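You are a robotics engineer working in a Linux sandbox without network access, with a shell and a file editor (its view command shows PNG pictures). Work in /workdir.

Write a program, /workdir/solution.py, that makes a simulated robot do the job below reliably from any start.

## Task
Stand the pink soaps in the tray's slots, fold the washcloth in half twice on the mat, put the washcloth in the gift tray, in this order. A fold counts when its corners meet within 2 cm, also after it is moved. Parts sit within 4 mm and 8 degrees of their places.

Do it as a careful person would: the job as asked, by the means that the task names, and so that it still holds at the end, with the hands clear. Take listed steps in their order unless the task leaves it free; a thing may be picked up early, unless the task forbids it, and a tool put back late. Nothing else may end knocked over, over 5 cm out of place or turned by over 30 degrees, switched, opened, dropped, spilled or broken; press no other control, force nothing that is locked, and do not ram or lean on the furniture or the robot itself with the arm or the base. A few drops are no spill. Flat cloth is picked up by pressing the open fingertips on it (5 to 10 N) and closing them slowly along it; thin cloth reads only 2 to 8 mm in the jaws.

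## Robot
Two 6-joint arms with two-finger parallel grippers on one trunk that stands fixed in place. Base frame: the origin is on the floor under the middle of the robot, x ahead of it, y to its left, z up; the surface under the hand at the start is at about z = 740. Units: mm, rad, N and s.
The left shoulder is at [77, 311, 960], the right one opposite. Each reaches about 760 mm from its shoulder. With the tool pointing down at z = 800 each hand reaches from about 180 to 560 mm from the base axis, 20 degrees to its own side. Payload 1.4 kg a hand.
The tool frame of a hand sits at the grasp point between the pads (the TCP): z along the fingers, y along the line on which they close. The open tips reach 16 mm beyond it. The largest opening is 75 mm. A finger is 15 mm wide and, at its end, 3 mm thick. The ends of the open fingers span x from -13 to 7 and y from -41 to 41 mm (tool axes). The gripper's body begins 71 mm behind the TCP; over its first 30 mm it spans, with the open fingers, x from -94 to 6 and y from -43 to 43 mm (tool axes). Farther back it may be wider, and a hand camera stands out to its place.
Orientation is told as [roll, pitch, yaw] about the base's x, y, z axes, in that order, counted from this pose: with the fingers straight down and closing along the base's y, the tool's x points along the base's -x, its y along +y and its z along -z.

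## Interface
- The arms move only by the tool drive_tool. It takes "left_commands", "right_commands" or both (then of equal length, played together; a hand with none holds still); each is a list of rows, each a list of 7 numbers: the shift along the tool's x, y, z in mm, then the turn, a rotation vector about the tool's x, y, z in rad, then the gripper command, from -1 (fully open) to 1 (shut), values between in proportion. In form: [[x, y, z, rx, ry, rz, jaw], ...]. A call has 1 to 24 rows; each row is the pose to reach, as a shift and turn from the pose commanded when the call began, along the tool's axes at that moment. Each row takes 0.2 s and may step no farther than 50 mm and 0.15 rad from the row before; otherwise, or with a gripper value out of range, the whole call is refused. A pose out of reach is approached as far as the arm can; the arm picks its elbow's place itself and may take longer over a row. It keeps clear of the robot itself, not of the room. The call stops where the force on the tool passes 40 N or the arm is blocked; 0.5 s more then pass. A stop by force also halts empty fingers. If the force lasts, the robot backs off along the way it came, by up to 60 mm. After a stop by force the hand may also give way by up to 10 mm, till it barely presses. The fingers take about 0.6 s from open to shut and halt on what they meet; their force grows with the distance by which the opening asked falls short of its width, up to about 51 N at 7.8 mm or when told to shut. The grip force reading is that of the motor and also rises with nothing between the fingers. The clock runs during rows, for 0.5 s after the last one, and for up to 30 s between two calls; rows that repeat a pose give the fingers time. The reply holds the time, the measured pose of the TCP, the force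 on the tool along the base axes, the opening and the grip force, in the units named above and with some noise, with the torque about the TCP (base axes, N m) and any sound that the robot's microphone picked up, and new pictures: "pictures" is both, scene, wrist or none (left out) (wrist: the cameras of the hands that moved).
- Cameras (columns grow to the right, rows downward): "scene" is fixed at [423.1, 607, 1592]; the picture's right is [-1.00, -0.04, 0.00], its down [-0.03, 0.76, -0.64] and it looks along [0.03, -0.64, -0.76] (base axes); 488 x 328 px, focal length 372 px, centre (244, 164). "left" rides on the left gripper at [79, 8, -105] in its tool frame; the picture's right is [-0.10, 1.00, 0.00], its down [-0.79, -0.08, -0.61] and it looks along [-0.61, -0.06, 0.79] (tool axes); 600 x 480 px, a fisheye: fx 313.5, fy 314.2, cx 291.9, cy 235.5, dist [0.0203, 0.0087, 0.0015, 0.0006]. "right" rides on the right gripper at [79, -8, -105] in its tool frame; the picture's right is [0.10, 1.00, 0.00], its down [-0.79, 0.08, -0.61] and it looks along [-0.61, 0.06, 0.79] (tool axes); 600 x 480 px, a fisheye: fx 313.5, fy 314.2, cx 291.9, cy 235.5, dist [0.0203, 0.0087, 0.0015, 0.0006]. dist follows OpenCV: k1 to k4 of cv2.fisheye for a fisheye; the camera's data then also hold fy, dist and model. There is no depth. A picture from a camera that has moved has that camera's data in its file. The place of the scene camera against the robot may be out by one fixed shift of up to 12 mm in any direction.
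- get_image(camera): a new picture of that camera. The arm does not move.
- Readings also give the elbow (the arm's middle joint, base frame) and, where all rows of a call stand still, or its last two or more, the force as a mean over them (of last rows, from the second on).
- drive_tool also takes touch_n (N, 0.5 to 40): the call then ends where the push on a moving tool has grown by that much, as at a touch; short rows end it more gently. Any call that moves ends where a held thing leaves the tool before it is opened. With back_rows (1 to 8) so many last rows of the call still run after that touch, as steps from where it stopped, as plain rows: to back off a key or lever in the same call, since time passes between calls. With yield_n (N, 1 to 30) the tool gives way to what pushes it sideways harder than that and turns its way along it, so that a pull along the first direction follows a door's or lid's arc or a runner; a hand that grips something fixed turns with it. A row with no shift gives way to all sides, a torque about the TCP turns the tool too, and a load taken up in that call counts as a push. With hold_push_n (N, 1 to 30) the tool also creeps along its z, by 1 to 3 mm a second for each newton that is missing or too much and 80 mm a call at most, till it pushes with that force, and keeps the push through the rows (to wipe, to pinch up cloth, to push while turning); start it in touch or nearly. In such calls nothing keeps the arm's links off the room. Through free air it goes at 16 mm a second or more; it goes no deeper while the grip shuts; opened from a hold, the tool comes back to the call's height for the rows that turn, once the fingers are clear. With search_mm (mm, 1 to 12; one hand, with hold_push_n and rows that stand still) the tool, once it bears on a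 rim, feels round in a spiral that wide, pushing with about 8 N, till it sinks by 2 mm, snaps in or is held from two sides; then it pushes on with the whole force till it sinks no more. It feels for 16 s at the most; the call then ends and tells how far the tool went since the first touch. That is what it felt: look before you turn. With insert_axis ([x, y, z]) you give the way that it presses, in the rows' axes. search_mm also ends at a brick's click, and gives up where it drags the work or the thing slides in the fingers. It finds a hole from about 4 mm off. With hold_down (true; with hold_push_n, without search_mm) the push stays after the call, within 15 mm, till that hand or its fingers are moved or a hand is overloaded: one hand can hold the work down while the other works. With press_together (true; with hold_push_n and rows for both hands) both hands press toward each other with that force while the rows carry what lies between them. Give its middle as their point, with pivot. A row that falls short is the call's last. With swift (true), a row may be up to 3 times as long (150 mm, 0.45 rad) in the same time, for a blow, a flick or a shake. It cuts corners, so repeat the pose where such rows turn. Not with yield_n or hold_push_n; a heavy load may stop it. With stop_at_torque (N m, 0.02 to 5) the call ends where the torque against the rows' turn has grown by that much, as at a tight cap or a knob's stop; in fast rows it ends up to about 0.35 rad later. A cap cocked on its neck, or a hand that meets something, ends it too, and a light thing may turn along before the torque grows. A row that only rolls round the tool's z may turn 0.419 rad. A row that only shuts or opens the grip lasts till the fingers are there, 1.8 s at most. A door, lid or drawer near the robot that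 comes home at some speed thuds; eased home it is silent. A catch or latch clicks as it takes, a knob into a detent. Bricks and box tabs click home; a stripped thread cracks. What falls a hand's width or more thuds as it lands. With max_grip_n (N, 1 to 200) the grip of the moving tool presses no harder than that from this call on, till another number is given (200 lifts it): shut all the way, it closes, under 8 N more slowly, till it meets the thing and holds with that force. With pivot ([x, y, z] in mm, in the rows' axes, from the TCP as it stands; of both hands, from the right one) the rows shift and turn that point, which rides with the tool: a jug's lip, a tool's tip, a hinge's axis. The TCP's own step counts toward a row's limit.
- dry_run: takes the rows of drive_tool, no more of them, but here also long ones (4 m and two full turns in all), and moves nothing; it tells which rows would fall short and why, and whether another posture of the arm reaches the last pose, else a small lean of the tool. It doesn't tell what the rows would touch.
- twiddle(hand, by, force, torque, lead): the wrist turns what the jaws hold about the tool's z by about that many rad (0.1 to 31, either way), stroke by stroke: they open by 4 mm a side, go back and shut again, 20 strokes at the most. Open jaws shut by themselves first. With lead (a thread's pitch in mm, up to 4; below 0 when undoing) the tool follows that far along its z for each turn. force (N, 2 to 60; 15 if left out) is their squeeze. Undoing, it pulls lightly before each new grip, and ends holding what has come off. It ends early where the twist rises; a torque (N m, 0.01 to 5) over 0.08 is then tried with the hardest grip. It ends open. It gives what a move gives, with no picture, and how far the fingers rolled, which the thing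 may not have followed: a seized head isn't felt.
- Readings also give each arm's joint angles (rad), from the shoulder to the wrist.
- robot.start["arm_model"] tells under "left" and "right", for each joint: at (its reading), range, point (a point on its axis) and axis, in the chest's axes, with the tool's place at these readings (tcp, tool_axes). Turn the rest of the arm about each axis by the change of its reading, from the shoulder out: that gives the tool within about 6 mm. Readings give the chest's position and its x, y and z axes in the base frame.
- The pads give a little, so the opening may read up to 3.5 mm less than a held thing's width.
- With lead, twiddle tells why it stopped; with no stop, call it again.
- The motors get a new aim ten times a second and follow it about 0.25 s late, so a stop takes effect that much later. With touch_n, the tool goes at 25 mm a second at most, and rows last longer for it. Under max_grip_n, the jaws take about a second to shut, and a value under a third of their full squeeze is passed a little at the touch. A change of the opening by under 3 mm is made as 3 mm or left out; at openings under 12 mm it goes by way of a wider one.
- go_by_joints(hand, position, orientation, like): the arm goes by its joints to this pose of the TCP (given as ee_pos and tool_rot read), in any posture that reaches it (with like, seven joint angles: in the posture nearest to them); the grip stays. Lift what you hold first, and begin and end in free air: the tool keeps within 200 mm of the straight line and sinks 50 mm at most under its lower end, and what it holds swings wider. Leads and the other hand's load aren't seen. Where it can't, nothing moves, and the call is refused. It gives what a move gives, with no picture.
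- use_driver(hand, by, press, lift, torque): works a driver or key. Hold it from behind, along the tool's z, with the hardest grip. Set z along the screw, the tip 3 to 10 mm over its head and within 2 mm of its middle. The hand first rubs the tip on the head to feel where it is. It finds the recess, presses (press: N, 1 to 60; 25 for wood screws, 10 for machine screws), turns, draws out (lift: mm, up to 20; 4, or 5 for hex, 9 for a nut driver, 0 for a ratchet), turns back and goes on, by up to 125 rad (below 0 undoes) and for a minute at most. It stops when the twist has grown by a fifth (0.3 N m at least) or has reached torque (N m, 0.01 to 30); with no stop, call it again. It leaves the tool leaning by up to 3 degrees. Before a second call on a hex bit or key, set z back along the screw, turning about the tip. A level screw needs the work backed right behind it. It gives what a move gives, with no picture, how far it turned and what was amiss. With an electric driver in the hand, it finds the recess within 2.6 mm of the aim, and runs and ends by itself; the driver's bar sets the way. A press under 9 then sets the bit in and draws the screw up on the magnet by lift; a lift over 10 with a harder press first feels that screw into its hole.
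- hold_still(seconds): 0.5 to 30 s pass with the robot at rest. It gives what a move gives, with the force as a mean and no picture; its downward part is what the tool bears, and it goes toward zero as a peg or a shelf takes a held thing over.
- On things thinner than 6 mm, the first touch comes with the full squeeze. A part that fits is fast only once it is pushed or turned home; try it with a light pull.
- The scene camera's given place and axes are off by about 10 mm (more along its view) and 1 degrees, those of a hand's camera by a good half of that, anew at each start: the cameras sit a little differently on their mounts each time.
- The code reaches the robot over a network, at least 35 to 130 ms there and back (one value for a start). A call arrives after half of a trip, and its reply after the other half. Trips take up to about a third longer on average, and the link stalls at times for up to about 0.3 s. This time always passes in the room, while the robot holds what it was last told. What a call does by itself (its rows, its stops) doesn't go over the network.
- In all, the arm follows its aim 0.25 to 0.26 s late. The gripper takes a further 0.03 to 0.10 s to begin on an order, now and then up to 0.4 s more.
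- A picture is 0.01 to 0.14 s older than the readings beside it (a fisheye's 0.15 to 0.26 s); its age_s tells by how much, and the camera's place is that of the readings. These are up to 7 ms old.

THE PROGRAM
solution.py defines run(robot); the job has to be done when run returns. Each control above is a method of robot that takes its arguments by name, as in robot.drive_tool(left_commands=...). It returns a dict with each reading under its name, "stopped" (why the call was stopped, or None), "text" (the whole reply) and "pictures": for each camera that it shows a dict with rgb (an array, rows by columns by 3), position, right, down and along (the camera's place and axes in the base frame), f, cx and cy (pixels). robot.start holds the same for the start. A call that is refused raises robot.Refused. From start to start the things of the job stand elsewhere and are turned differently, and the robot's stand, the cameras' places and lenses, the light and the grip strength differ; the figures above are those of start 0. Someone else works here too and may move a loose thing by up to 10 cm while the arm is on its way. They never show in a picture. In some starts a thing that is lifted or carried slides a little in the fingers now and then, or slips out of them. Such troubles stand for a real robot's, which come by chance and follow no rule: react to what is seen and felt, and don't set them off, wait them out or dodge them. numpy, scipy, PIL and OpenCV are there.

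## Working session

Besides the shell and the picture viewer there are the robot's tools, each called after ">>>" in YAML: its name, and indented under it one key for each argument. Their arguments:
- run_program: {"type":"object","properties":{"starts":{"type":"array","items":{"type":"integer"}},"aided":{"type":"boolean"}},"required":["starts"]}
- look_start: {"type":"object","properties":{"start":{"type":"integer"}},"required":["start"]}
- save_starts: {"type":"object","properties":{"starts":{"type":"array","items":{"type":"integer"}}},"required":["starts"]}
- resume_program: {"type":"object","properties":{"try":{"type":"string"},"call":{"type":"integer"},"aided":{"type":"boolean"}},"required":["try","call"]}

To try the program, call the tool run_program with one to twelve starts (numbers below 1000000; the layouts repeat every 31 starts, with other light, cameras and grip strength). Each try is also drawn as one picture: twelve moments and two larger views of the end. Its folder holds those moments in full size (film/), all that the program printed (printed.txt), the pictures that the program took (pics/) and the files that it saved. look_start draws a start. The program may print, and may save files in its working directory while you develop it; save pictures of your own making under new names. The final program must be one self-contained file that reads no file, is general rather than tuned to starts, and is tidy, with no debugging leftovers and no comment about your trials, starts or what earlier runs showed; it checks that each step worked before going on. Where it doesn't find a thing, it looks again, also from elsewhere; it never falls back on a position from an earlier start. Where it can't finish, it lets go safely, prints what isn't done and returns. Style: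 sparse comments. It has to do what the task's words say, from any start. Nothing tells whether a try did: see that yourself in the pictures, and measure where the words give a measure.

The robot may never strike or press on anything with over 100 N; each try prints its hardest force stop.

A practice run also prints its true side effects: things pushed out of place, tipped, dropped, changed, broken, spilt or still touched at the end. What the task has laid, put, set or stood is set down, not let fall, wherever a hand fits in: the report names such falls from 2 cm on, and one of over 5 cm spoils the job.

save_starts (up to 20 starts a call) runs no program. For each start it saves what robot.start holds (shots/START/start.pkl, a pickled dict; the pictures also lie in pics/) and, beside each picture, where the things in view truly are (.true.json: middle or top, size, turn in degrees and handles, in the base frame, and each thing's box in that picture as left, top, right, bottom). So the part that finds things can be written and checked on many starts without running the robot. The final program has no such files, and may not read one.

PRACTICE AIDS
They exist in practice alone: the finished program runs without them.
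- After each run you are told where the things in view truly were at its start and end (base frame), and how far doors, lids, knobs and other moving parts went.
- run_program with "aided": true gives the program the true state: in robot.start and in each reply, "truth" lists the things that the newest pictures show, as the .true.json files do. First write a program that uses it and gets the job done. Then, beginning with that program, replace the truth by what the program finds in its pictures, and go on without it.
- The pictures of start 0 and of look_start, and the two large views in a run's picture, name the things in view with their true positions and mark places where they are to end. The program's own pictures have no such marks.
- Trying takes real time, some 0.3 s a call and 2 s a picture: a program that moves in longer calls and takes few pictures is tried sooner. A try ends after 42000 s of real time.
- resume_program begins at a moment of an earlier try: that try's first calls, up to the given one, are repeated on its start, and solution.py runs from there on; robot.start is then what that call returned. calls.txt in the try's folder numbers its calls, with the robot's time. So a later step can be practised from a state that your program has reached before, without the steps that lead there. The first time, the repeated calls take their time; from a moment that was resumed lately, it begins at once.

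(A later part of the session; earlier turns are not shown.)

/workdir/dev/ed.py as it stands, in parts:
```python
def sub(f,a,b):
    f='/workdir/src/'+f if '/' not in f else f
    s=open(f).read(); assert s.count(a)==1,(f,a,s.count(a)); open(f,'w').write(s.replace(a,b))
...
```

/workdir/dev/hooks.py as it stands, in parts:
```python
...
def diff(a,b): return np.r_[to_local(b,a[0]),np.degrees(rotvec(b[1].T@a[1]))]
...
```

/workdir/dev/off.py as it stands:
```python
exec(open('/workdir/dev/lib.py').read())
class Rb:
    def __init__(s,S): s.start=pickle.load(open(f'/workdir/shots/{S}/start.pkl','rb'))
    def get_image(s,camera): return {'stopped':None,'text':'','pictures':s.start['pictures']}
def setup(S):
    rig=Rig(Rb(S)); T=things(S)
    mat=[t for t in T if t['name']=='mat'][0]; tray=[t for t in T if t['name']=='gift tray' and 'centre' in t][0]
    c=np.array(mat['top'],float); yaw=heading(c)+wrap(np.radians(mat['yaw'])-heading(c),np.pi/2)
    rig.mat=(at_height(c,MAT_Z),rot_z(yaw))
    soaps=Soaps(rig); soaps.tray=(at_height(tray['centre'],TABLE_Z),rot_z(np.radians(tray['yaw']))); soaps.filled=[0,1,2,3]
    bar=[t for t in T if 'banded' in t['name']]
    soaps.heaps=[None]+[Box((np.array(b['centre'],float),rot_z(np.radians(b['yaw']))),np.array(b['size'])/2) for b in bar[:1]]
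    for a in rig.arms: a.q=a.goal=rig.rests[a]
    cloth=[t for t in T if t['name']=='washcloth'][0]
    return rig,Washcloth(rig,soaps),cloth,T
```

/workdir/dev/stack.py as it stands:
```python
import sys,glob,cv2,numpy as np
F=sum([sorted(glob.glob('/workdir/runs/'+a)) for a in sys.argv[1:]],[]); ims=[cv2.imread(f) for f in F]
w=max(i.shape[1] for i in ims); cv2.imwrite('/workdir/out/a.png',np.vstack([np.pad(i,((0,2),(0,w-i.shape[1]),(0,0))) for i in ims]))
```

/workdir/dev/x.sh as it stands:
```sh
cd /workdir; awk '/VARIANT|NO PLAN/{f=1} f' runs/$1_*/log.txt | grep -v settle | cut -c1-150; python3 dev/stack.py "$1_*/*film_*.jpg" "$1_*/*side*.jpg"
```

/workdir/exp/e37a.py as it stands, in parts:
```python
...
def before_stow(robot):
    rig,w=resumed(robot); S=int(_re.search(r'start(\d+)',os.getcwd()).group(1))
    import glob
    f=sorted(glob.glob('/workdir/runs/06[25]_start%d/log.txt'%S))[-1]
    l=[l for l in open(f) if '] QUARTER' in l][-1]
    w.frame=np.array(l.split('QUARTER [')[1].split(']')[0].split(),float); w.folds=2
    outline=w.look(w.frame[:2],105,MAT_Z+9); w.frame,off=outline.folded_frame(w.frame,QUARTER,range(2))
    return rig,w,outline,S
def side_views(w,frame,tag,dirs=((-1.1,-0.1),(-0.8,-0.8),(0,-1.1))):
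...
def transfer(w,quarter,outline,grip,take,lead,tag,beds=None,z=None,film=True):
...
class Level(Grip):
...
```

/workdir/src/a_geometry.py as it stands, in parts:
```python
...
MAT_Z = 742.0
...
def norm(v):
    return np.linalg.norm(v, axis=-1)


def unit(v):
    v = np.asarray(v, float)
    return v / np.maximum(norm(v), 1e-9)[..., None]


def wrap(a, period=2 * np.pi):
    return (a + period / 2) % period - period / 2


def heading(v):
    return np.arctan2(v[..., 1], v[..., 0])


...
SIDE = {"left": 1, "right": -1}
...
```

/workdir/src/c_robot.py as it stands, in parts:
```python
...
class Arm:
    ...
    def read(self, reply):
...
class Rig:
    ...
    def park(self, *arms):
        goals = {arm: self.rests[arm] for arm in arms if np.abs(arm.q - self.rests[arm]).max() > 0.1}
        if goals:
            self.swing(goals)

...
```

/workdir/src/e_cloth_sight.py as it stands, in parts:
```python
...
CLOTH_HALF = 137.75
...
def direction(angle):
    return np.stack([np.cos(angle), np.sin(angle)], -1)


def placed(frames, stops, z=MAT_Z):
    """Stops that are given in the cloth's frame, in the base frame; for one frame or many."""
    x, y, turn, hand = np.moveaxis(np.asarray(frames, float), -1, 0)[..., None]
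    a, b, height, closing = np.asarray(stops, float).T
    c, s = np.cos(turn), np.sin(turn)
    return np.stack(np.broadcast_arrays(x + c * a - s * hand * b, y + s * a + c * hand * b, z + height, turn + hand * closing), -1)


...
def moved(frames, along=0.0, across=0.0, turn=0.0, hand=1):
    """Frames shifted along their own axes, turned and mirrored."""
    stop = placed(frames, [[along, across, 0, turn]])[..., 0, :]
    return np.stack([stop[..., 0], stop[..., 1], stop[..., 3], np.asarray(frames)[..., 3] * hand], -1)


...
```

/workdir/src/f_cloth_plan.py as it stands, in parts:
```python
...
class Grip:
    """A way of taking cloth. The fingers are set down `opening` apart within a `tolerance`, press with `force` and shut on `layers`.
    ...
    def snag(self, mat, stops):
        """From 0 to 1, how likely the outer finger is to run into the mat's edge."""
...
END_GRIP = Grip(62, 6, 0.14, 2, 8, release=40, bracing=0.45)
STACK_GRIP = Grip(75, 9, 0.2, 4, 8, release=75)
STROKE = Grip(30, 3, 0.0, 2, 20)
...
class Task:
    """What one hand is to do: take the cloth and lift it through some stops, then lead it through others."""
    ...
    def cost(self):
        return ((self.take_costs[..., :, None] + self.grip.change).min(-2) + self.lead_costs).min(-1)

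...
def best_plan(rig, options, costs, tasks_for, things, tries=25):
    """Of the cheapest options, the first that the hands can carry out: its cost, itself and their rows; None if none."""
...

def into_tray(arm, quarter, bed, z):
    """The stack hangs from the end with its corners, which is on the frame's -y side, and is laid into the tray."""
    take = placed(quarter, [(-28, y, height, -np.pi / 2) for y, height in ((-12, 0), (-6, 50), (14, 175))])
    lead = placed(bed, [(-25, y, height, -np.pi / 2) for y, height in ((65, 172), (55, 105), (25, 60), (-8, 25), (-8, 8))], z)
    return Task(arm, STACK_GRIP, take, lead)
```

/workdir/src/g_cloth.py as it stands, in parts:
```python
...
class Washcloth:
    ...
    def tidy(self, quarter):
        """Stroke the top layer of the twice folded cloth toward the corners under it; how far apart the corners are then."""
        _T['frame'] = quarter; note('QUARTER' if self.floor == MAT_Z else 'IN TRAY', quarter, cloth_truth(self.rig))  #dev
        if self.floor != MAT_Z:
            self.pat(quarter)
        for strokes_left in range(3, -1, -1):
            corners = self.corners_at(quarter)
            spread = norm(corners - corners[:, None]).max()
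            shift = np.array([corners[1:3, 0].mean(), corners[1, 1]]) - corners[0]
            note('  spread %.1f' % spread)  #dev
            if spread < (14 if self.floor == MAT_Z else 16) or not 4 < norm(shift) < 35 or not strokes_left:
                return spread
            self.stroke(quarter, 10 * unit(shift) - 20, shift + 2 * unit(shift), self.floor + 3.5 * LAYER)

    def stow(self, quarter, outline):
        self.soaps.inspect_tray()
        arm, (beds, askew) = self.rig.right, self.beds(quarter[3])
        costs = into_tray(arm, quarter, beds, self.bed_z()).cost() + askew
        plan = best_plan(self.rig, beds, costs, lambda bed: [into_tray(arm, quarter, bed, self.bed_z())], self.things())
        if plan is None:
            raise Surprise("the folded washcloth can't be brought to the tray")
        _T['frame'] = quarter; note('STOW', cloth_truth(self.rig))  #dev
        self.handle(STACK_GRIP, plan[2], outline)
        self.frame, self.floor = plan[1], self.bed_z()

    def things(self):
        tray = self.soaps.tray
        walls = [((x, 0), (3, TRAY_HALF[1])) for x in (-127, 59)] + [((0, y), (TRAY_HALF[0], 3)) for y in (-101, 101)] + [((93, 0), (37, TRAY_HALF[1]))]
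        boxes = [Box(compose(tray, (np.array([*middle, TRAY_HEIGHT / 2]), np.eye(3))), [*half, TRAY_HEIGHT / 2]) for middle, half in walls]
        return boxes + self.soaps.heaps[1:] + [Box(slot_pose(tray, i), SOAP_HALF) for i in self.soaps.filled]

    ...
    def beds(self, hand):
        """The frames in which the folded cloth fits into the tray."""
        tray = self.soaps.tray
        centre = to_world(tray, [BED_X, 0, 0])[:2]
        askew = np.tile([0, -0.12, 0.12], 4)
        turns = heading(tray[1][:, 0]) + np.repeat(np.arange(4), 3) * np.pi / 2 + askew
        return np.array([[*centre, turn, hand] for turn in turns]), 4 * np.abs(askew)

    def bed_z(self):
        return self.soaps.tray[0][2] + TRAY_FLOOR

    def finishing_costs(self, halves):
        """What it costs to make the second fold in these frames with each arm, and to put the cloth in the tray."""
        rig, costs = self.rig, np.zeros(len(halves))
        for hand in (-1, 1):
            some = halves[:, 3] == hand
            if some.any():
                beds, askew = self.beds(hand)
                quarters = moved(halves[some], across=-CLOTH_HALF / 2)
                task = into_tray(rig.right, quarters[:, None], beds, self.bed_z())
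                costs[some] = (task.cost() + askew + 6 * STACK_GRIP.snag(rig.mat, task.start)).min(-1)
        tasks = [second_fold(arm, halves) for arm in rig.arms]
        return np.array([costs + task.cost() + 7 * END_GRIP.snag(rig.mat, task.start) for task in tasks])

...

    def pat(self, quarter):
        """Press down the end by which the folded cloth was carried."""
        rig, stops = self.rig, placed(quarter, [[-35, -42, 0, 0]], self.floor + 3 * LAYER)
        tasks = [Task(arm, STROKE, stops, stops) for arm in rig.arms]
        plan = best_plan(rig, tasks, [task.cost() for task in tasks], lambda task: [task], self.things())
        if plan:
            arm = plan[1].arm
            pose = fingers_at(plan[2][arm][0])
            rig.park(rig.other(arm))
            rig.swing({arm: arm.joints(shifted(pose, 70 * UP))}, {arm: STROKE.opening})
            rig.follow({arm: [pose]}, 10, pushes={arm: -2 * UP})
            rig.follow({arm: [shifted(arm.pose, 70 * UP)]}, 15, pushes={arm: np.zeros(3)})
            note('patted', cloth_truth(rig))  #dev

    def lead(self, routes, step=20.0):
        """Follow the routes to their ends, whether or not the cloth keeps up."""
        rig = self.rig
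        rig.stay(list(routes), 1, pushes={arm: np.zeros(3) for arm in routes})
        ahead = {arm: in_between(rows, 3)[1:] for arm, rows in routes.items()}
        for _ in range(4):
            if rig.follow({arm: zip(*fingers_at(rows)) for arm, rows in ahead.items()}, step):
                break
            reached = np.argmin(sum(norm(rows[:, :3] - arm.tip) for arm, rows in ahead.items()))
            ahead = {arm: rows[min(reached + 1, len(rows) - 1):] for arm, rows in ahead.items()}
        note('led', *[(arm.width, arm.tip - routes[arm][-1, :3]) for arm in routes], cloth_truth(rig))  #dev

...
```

View /workdir/out/a.png

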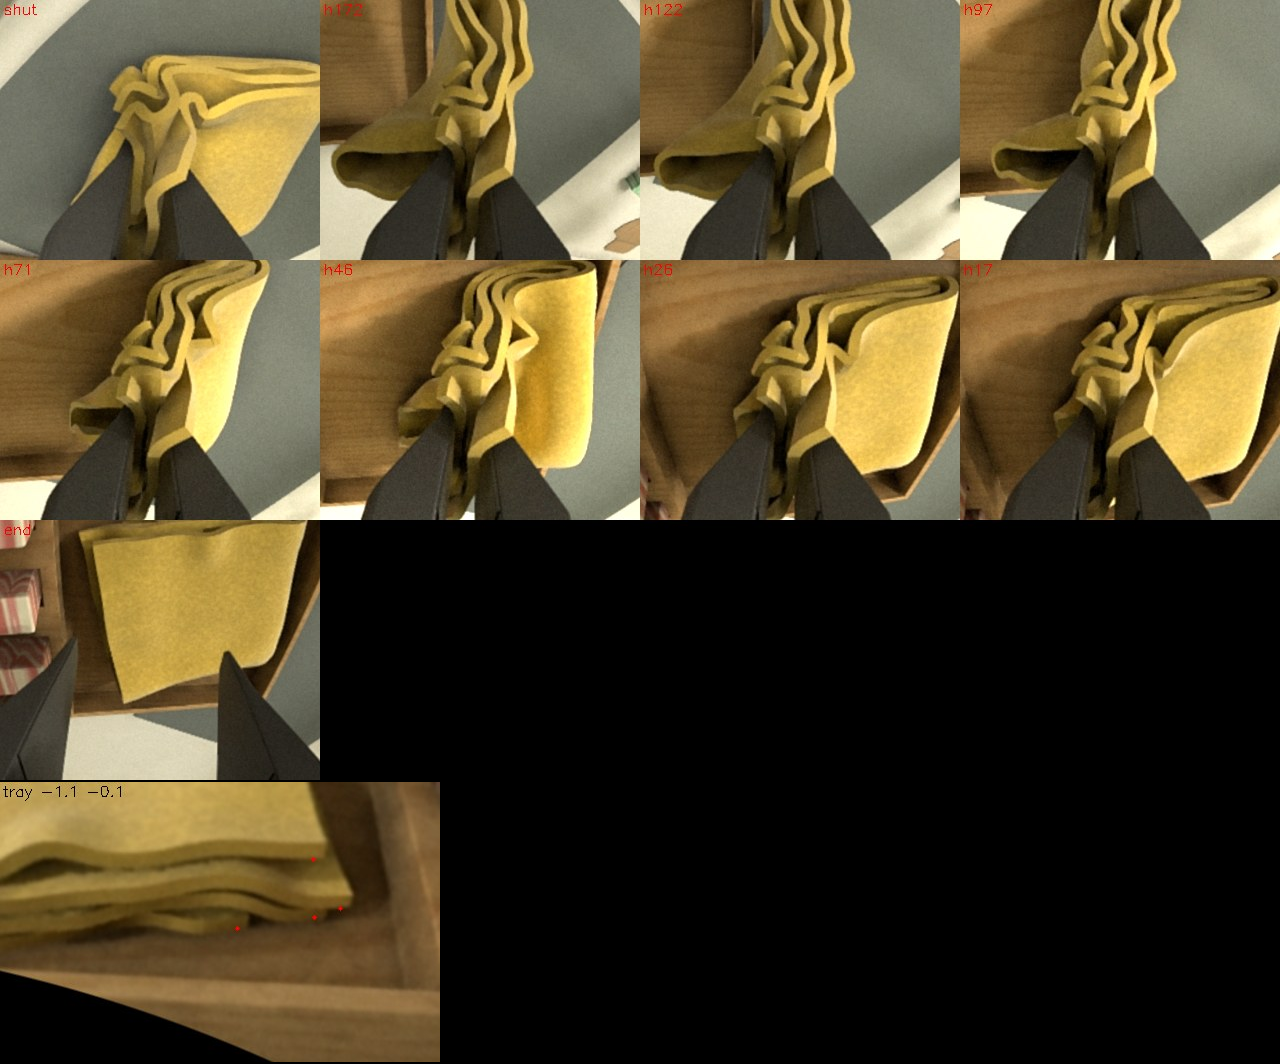

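```bash
cd /workdir
cat >> exp/e37.py <<'EOF'
def closed(w,outline,tag,phi,k=0,side=0,G=None,way=((-150,165),(-148,120),(-95,105),(-45,80),(0,52),(34,26),(34,8)),**kw):
    G=G or Level(58,8,0.22,4,8,release=50); u=direction(phi); v=np.array([-1,1])*u[::-1]*side
    take=[(*((y+k)*u+v),h,phi) for y,h in ((29,0),(22,50),(-15,165))]
    lead=[(*((y+k)*u+v),h,phi) for y,h in way]
    return transfer(w,w.frame,outline,G,take,lead,tag,**kw)
EOF
cat exp/e37.py > exp/e37a.py; cat >> exp/e37a.py <<'EOF'
def run(robot):
    rig,w,outline,S=before_stow(robot)
    closed(w,outline,'V3r' if S==43 else 'V2r',0 if S==43 else np.pi/2); side_views(w,w.frame,'tray',((-1.1,-0.1),(0,-1.1)))
    rig.park(*rig.arms)
EOF
python3 dev/build.py exp/e37a.py
```

```text
(no output)
```

>>> resume_program:
  try: "065_start43"
  call: 535
  aided: true

```text
start 43: the program ran to its end; ended at 1020 s after 54 calls; force stops 0; side effects: none; picture: runs/071_start43/film.png
truly, at the start (base frame, mm): gift tray middle [486.0, -245.0, 756.0], turned -56.0 degrees; guest soap middle [476.0, 224.0, 767.0], turned -62.0 degrees; guest soap middle [287.0, 260.0, 767.0], turned -153.0 degrees; guest soap middle [384.0, 237.0, 767.0], turned 102.0 degrees; guest soap middle [602.0, 255.0, 767.0], turned -176.0 degrees; washcloth middle [353.0, 13.0, 761.0], its own corners [[392.0, 31.0, 745.0], [428.0, -75.0, 745.0], [241.0, 7.0, 744.0], [354.0, 163.0, 746.0]], 37% lying open; mat top [438.0, 10.0, 742.0], turned -90.0 degrees; gift tray top [468.0, -217.0, 747.0], turned -56.0 degrees; banded soap bar middle [398.0, 320.0, 755.0], turned -4.0 degrees; brown mailer right inner wall middle [397.0, 413.0, 741.0], turned to -0.0 degrees (shut 90.0, open 0.0); brown mailer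 right wall top middle [397.0, 443.0, 741.0], turned to -0.0 degrees (shut 90.0, open 0.0); brown mailer right front ear middle [320.0, 483.0, 741.0], turned to -0.0 degrees (shut 90.0, open 0.0); brown mailer right outer wall middle [397.0, 474.0, 741.0], turned to -0.0 degrees (shut 90.0, open 0.0); brown mailer right back ear middle [475.0, 483.0, 741.0], turned to 0.0 degrees (shut 90.0, open 0.0)
truly, at the end (base frame, mm): gift tray middle [486.0, -245.0, 757.0], turned -56.0 degrees; guest soap middle [559.0, -310.0, 772.0], turned -56.0 degrees; guest soap middle [517.0, -338.0, 772.0], turned 123.0 degrees; guest soap middle [601.0, -282.0, 772.0], turned -56.0 degrees; guest soap middle [475.0, -365.0, 772.0], turned -56.0 degrees; washcloth middle [466.0, -218.0, 759.0], its own corners [[384.0, -213.0, 773.0], [370.0, -211.0, 767.0], [370.0, -208.0, 759.0], [381.0, -191.0, 751.0]], 27% lying open; mat top [438.0, 10.0, 742.0], turned -90.0 degrees; gift tray top [467.0, -217.0, 747.0], turned -56.0 degrees; brown mailer right front ear middle [320.0, 483.0, 741.0], turned to -0.0 degrees (shut 90.0, open 0.0); banded soap bar middle [398.0, 320.0, 755.0], turned -4.0 degrees; brown mailer right inner wall middle [397.0, 413.0, 741.0], turned to -0.0 degrees (shut 90.0, open 0.0); brown mailer right wall top middle [397.0, 443.0, 741.0], turned to -0.0 degrees (shut 90.0, open 0.0); brown mailer right outer wall middle [397.0, 474.0, 741.0], turned to -0.0 degrees (shut 90.0, open 0.0); brown mailer front wall middle [319.0, 590.0, 741.0], turned to 0.0 degrees (shut 90.0, open 0.0); brown mailer right back ear middle [475.0, 483.0, 741.0], turned to 0.0 degrees (shut 90.0, open 0.0); brown mailer middle [397.0, 590.0, 741.0], turned -90.0 degrees
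truly, parts that move: brown mailer right inner wall turns from 90 (shut) to 0 (open) degrees: -0 at the start, -0 to -0 on the way, -0 at the end; brown mailer right wall top turns from 90 (shut) to 0 (open) degrees: -0 at the start, -0 to -0 on the way, -0 at the end; brown mailer right front ear turns from 90 (shut) to 0 (open) degrees: -0 at the start, -0 to -0 on the way, -0 at the end; brown mailer right outer wall turns from 90 (shut) to 0 (open) degrees: -0 at the start, -0 to -0 on the way, -0 at the end; brown mailer right back ear turns from 90 (shut) to 0 (open) degrees: 0 at the start, 0 to 0 on the way, 0 at the end; brown mailer front wall turns from 90 (shut) to 0 (open) degrees: 0 at the start, 0 to 0 on the way, 0 at the end; brown mailer back wall turns from 90 (shut) to 0 (open) degrees: -0 at the start, -0 to -0 on the way, -0 at the end
```

>>> resume_program:
  try: "065_start60"
  call: 425
  aided: true

```text
start 60: the program ran to its end; ended at 913 s after 112 calls; force stops 0; side effects: none; picture: runs/072_start60/film.png
truly, at the start (base frame, mm): gift tray middle [432.0, -308.0, 755.0], turned -83.0 degrees; guest soap middle [366.0, 247.0, 767.0], turned -25.0 degrees; guest soap middle [476.0, 246.0, 767.0], turned -93.0 degrees; guest soap middle [563.0, 222.0, 767.0], turned 89.0 degrees; guest soap middle [741.0, 106.0, 767.0], turned -39.0 degrees; washcloth middle [407.0, 7.0, 761.0], its own corners [[420.0, 1.0, 745.0], [508.0, -66.0, 745.0], [276.0, -38.0, 736.0], [383.0, 137.0, 746.0]], 40% lying open; mat top [488.0, 10.0, 742.0], turned -90.0 degrees; gift tray top [428.0, -274.0, 745.0], turned -83.0 degrees; brown mailer right front ear middle [370.0, 483.0, 741.0], turned to -0.0 degrees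 (shut 90.0, open 0.0); brown mailer front wall middle [369.0, 590.0, 741.0], turned to 0.0 degrees (shut 90.0, open 0.0); brown mailer right outer wall middle [447.0, 474.0, 741.0], turned to -0.0 degrees (shut 90.0, open 0.0); brown mailer right wall top middle [447.0, 443.0, 741.0], turned to -0.0 degrees (shut 90.0, open 0.0); brown mailer right inner wall middle [447.0, 413.0, 741.0], turned to -0.0 degrees (shut 90.0, open 0.0); banded soap bar middle [448.0, 320.0, 755.0], turned -4.0 degrees; brown mailer middle [447.0, 590.0, 741.0], turned -90.0 degrees; brown mailer left front ear middle [370.0, 697.0, 741.0], turned to -0.0 degrees (shut 90.0, open 0.0)
truly, at the end (base frame, mm): gift tray middle [427.0, -307.0, 755.0], turned -84.0 degrees; guest soap middle [512.0, -392.0, 772.0], turned -84.0 degrees; guest soap middle [461.0, -397.0, 772.0], turned -84.0 degrees; guest soap middle [411.0, -403.0, 772.0], turned -84.0 degrees; guest soap middle [362.0, -408.0, 772.0], turned -84.0 degrees; washcloth middle [422.0, -266.0, 757.0], its own corners [[351.0, -208.0, 756.0], [354.0, -203.0, 748.0], [376.0, -193.0, 768.0], [346.0, -210.0, 765.0]], 27% lying open; mat top [488.0, 10.0, 742.0], turned -90.0 degrees; gift tray top [424.0, -273.0, 745.0], turned -84.0 degrees; brown mailer right front ear middle [370.0, 483.0, 741.0], turned to -0.0 degrees (shut 90.0, open 0.0); banded soap bar middle [448.0, 320.0, 755.0], turned -4.0 degrees; brown mailer right inner wall middle [447.0, 413.0, 741.0], turned to -0.0 degrees (shut 90.0, open 0.0); brown mailer right wall top middle [447.0, 443.0, 741.0], turned to -0.0 degrees (shut 90.0, open 0.0); brown mailer right outer wall middle [447.0, 474.0, 741.0], turned to -0.0 degrees (shut 90.0, open 0.0); brown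 mailer front wall middle [369.0, 590.0, 741.0], turned to 0.0 degrees (shut 90.0, open 0.0); brown mailer middle [447.0, 590.0, 741.0], turned -90.0 degrees; brown mailer right back ear middle [525.0, 482.0, 741.0], turned to 0.0 degrees (shut 90.0, open 0.0)
truly, parts that move: brown mailer right front ear turns from 90 (shut) to 0 (open) degrees: -0 at the start, -0 to -0 on the way, -0 at the end; brown mailer front wall turns from 90 (shut) to 0 (open) degrees: 0 at the start, 0 to 0 on the way, 0 at the end; brown mailer right outer wall turns from 90 (shut) to 0 (open) degrees: -0 at the start, -0 to -0 on the way, -0 at the end; brown mailer right wall top turns from 90 (shut) to 0 (open) degrees: -0 at the start, -0 to -0 on the way, -0 at the end; brown mailer right inner wall turns from 90 (shut) to 0 (open) degrees: -0 at the start, -0 to -0 on the way, -0 at the end; brown mailer left front ear turns from 90 (shut) to 0 (open) degrees: -0 at the start, -0 to -0 on the way, -0 at the end; brown mailer right back ear turns from 90 (shut) to 0 (open) degrees: 0 at the start, 0 to 0 on the way, 0 at the end; brown mailer right lid wing turns from 90 (shut) to 0 (open) degrees: 0 at the start, 0 to 0 on the way, 0 at the end
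```

```bash
cd /workdir && dev/x.sh 071; dev/x.sh 072
```

```text
[11 980s] VARIANT V3r
[12 980s] STOW C (-56,-65,26) (-62,-74,20) (-63,-73,12) (-61,-65,3) span 11
[17 987s] pressed [-0.2 -1.5  7.   9.2]
[19 990s] shut (8.9, array([ 4.61, -3.02])) C (-52,-64,27) (-62,-75,21) (-63,-73,12) (-61,-65,3) span 14
[26 996s]   at [-154.    1.] 173 C (-181,-64,87) (-176,-71,72) (-147,-68,61) (-131,-37,47) span 56
[29 997s]   at [-149.    0.] 127 C (-179,-64,42) (-174,-70,28) (-142,-68,15) (-127,-39,3) span 58
[32 999s]   at [-96.   2.] 111 C (-128,-68,30) (-131,-75,19) (-128,-71,10) (-124,-40,2) span 36
[35 1000s]   at [-45.   1.] 88 C (-120,-70,46) (-127,-78,33) (-124,-75,20) (-116,-49,3) span 31
[38 1002s]   at [3. 1.] 60 C (-73,-70,30) (-77,-80,23) (-77,-79,16) (-86,-59,9) span 22
[41 1004s]   at [35.  1.] 33 C (-51,-69,31) (-59,-80,24) (-60,-78,17) (-68,-59,9) span 23
[44 1005s]   at [37.  4.] 23 C (-47,-68,30) (-57,-80,24) (-59,-79,16) (-68,-59,8) span 23
[49 1009s] IN TRAY C (-51,-69,31) (-61,-80,25) (-63,-78,17) (-71,-59,9) span 23
[69 870s] VARIANT V2r
[70 870s] STOW C (-63,-66,10) (-66,-62,3) (-64,-59,24) (-65,-75,21) span 16
[75 878s] pressed [-0.6  0.7  6.6  8.3]
[77 881s] shut (8.0, array([-1.96, 10.62])) C (-63,-66,11) (-66,-62,3) (-64,-50,24) (-65,-71,21) span 22
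[84 890s]   at [  -1. -150.] 166 C (-63,-150,48) (-56,-130,41) (-73,-156,81) (-62,-167,50) span 37
[87 891s]   at [  -1. -144.] 120 C (-64,-146,3) (-51,-120,1) (-73,-149,35) (-63,-160,4) span 42
[90 892s]   at [ -1. -90.] 107 C (-68,-135,6) (-66,-117,1) (-77,-127,34) (-64,-146,9) span 28
[93 894s]   at [ -2. -41.] 81 C (-72,-129,25) (-74,-118,13) (-83,-106,51) (-69,-136,36) span 33
[96 896s]   at [-1.  6.] 54 C (-74,-80,14) (-78,-78,6) (-85,-57,25) (-73,-87,23) span 33
[99 897s]   at [ 0. 38.] 28 C (-74,-61,14) (-78,-59,6) (-85,-37,25) (-73,-67,23) span 33
[102 898s]   at [ 0. 40.] 17 C (-74,-61,14) (-78,-59,6) (-85,-35,26) (-72,-66,24) span 34
[107 903s] IN TRAY C (-74,-66,14) (-79,-63,6) (-87,-40,26) (-73,-71,23) span 34
```

View /workdir/out/a.png

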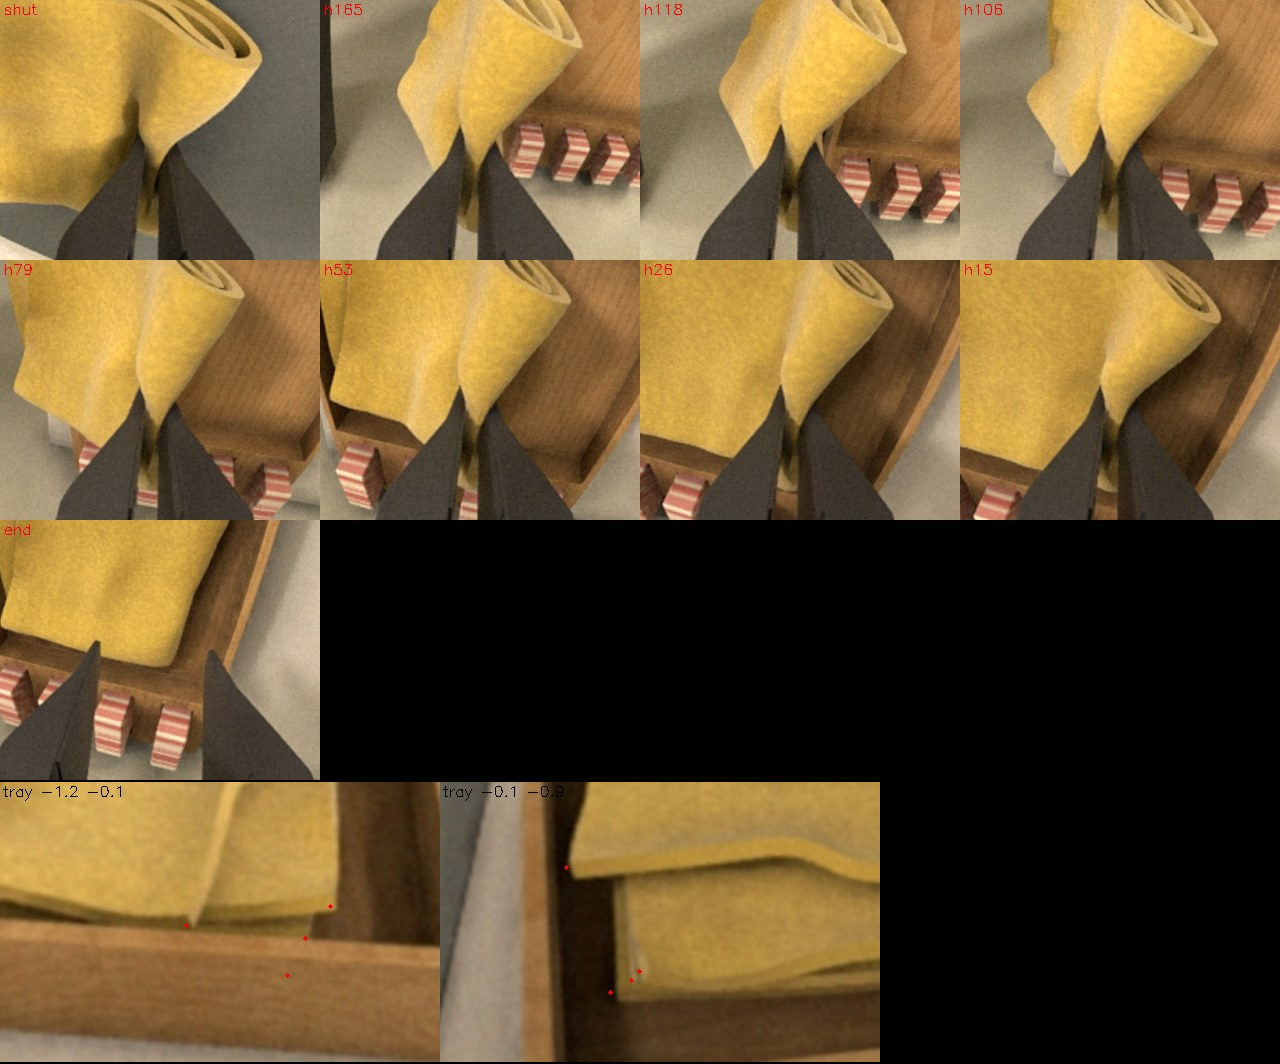

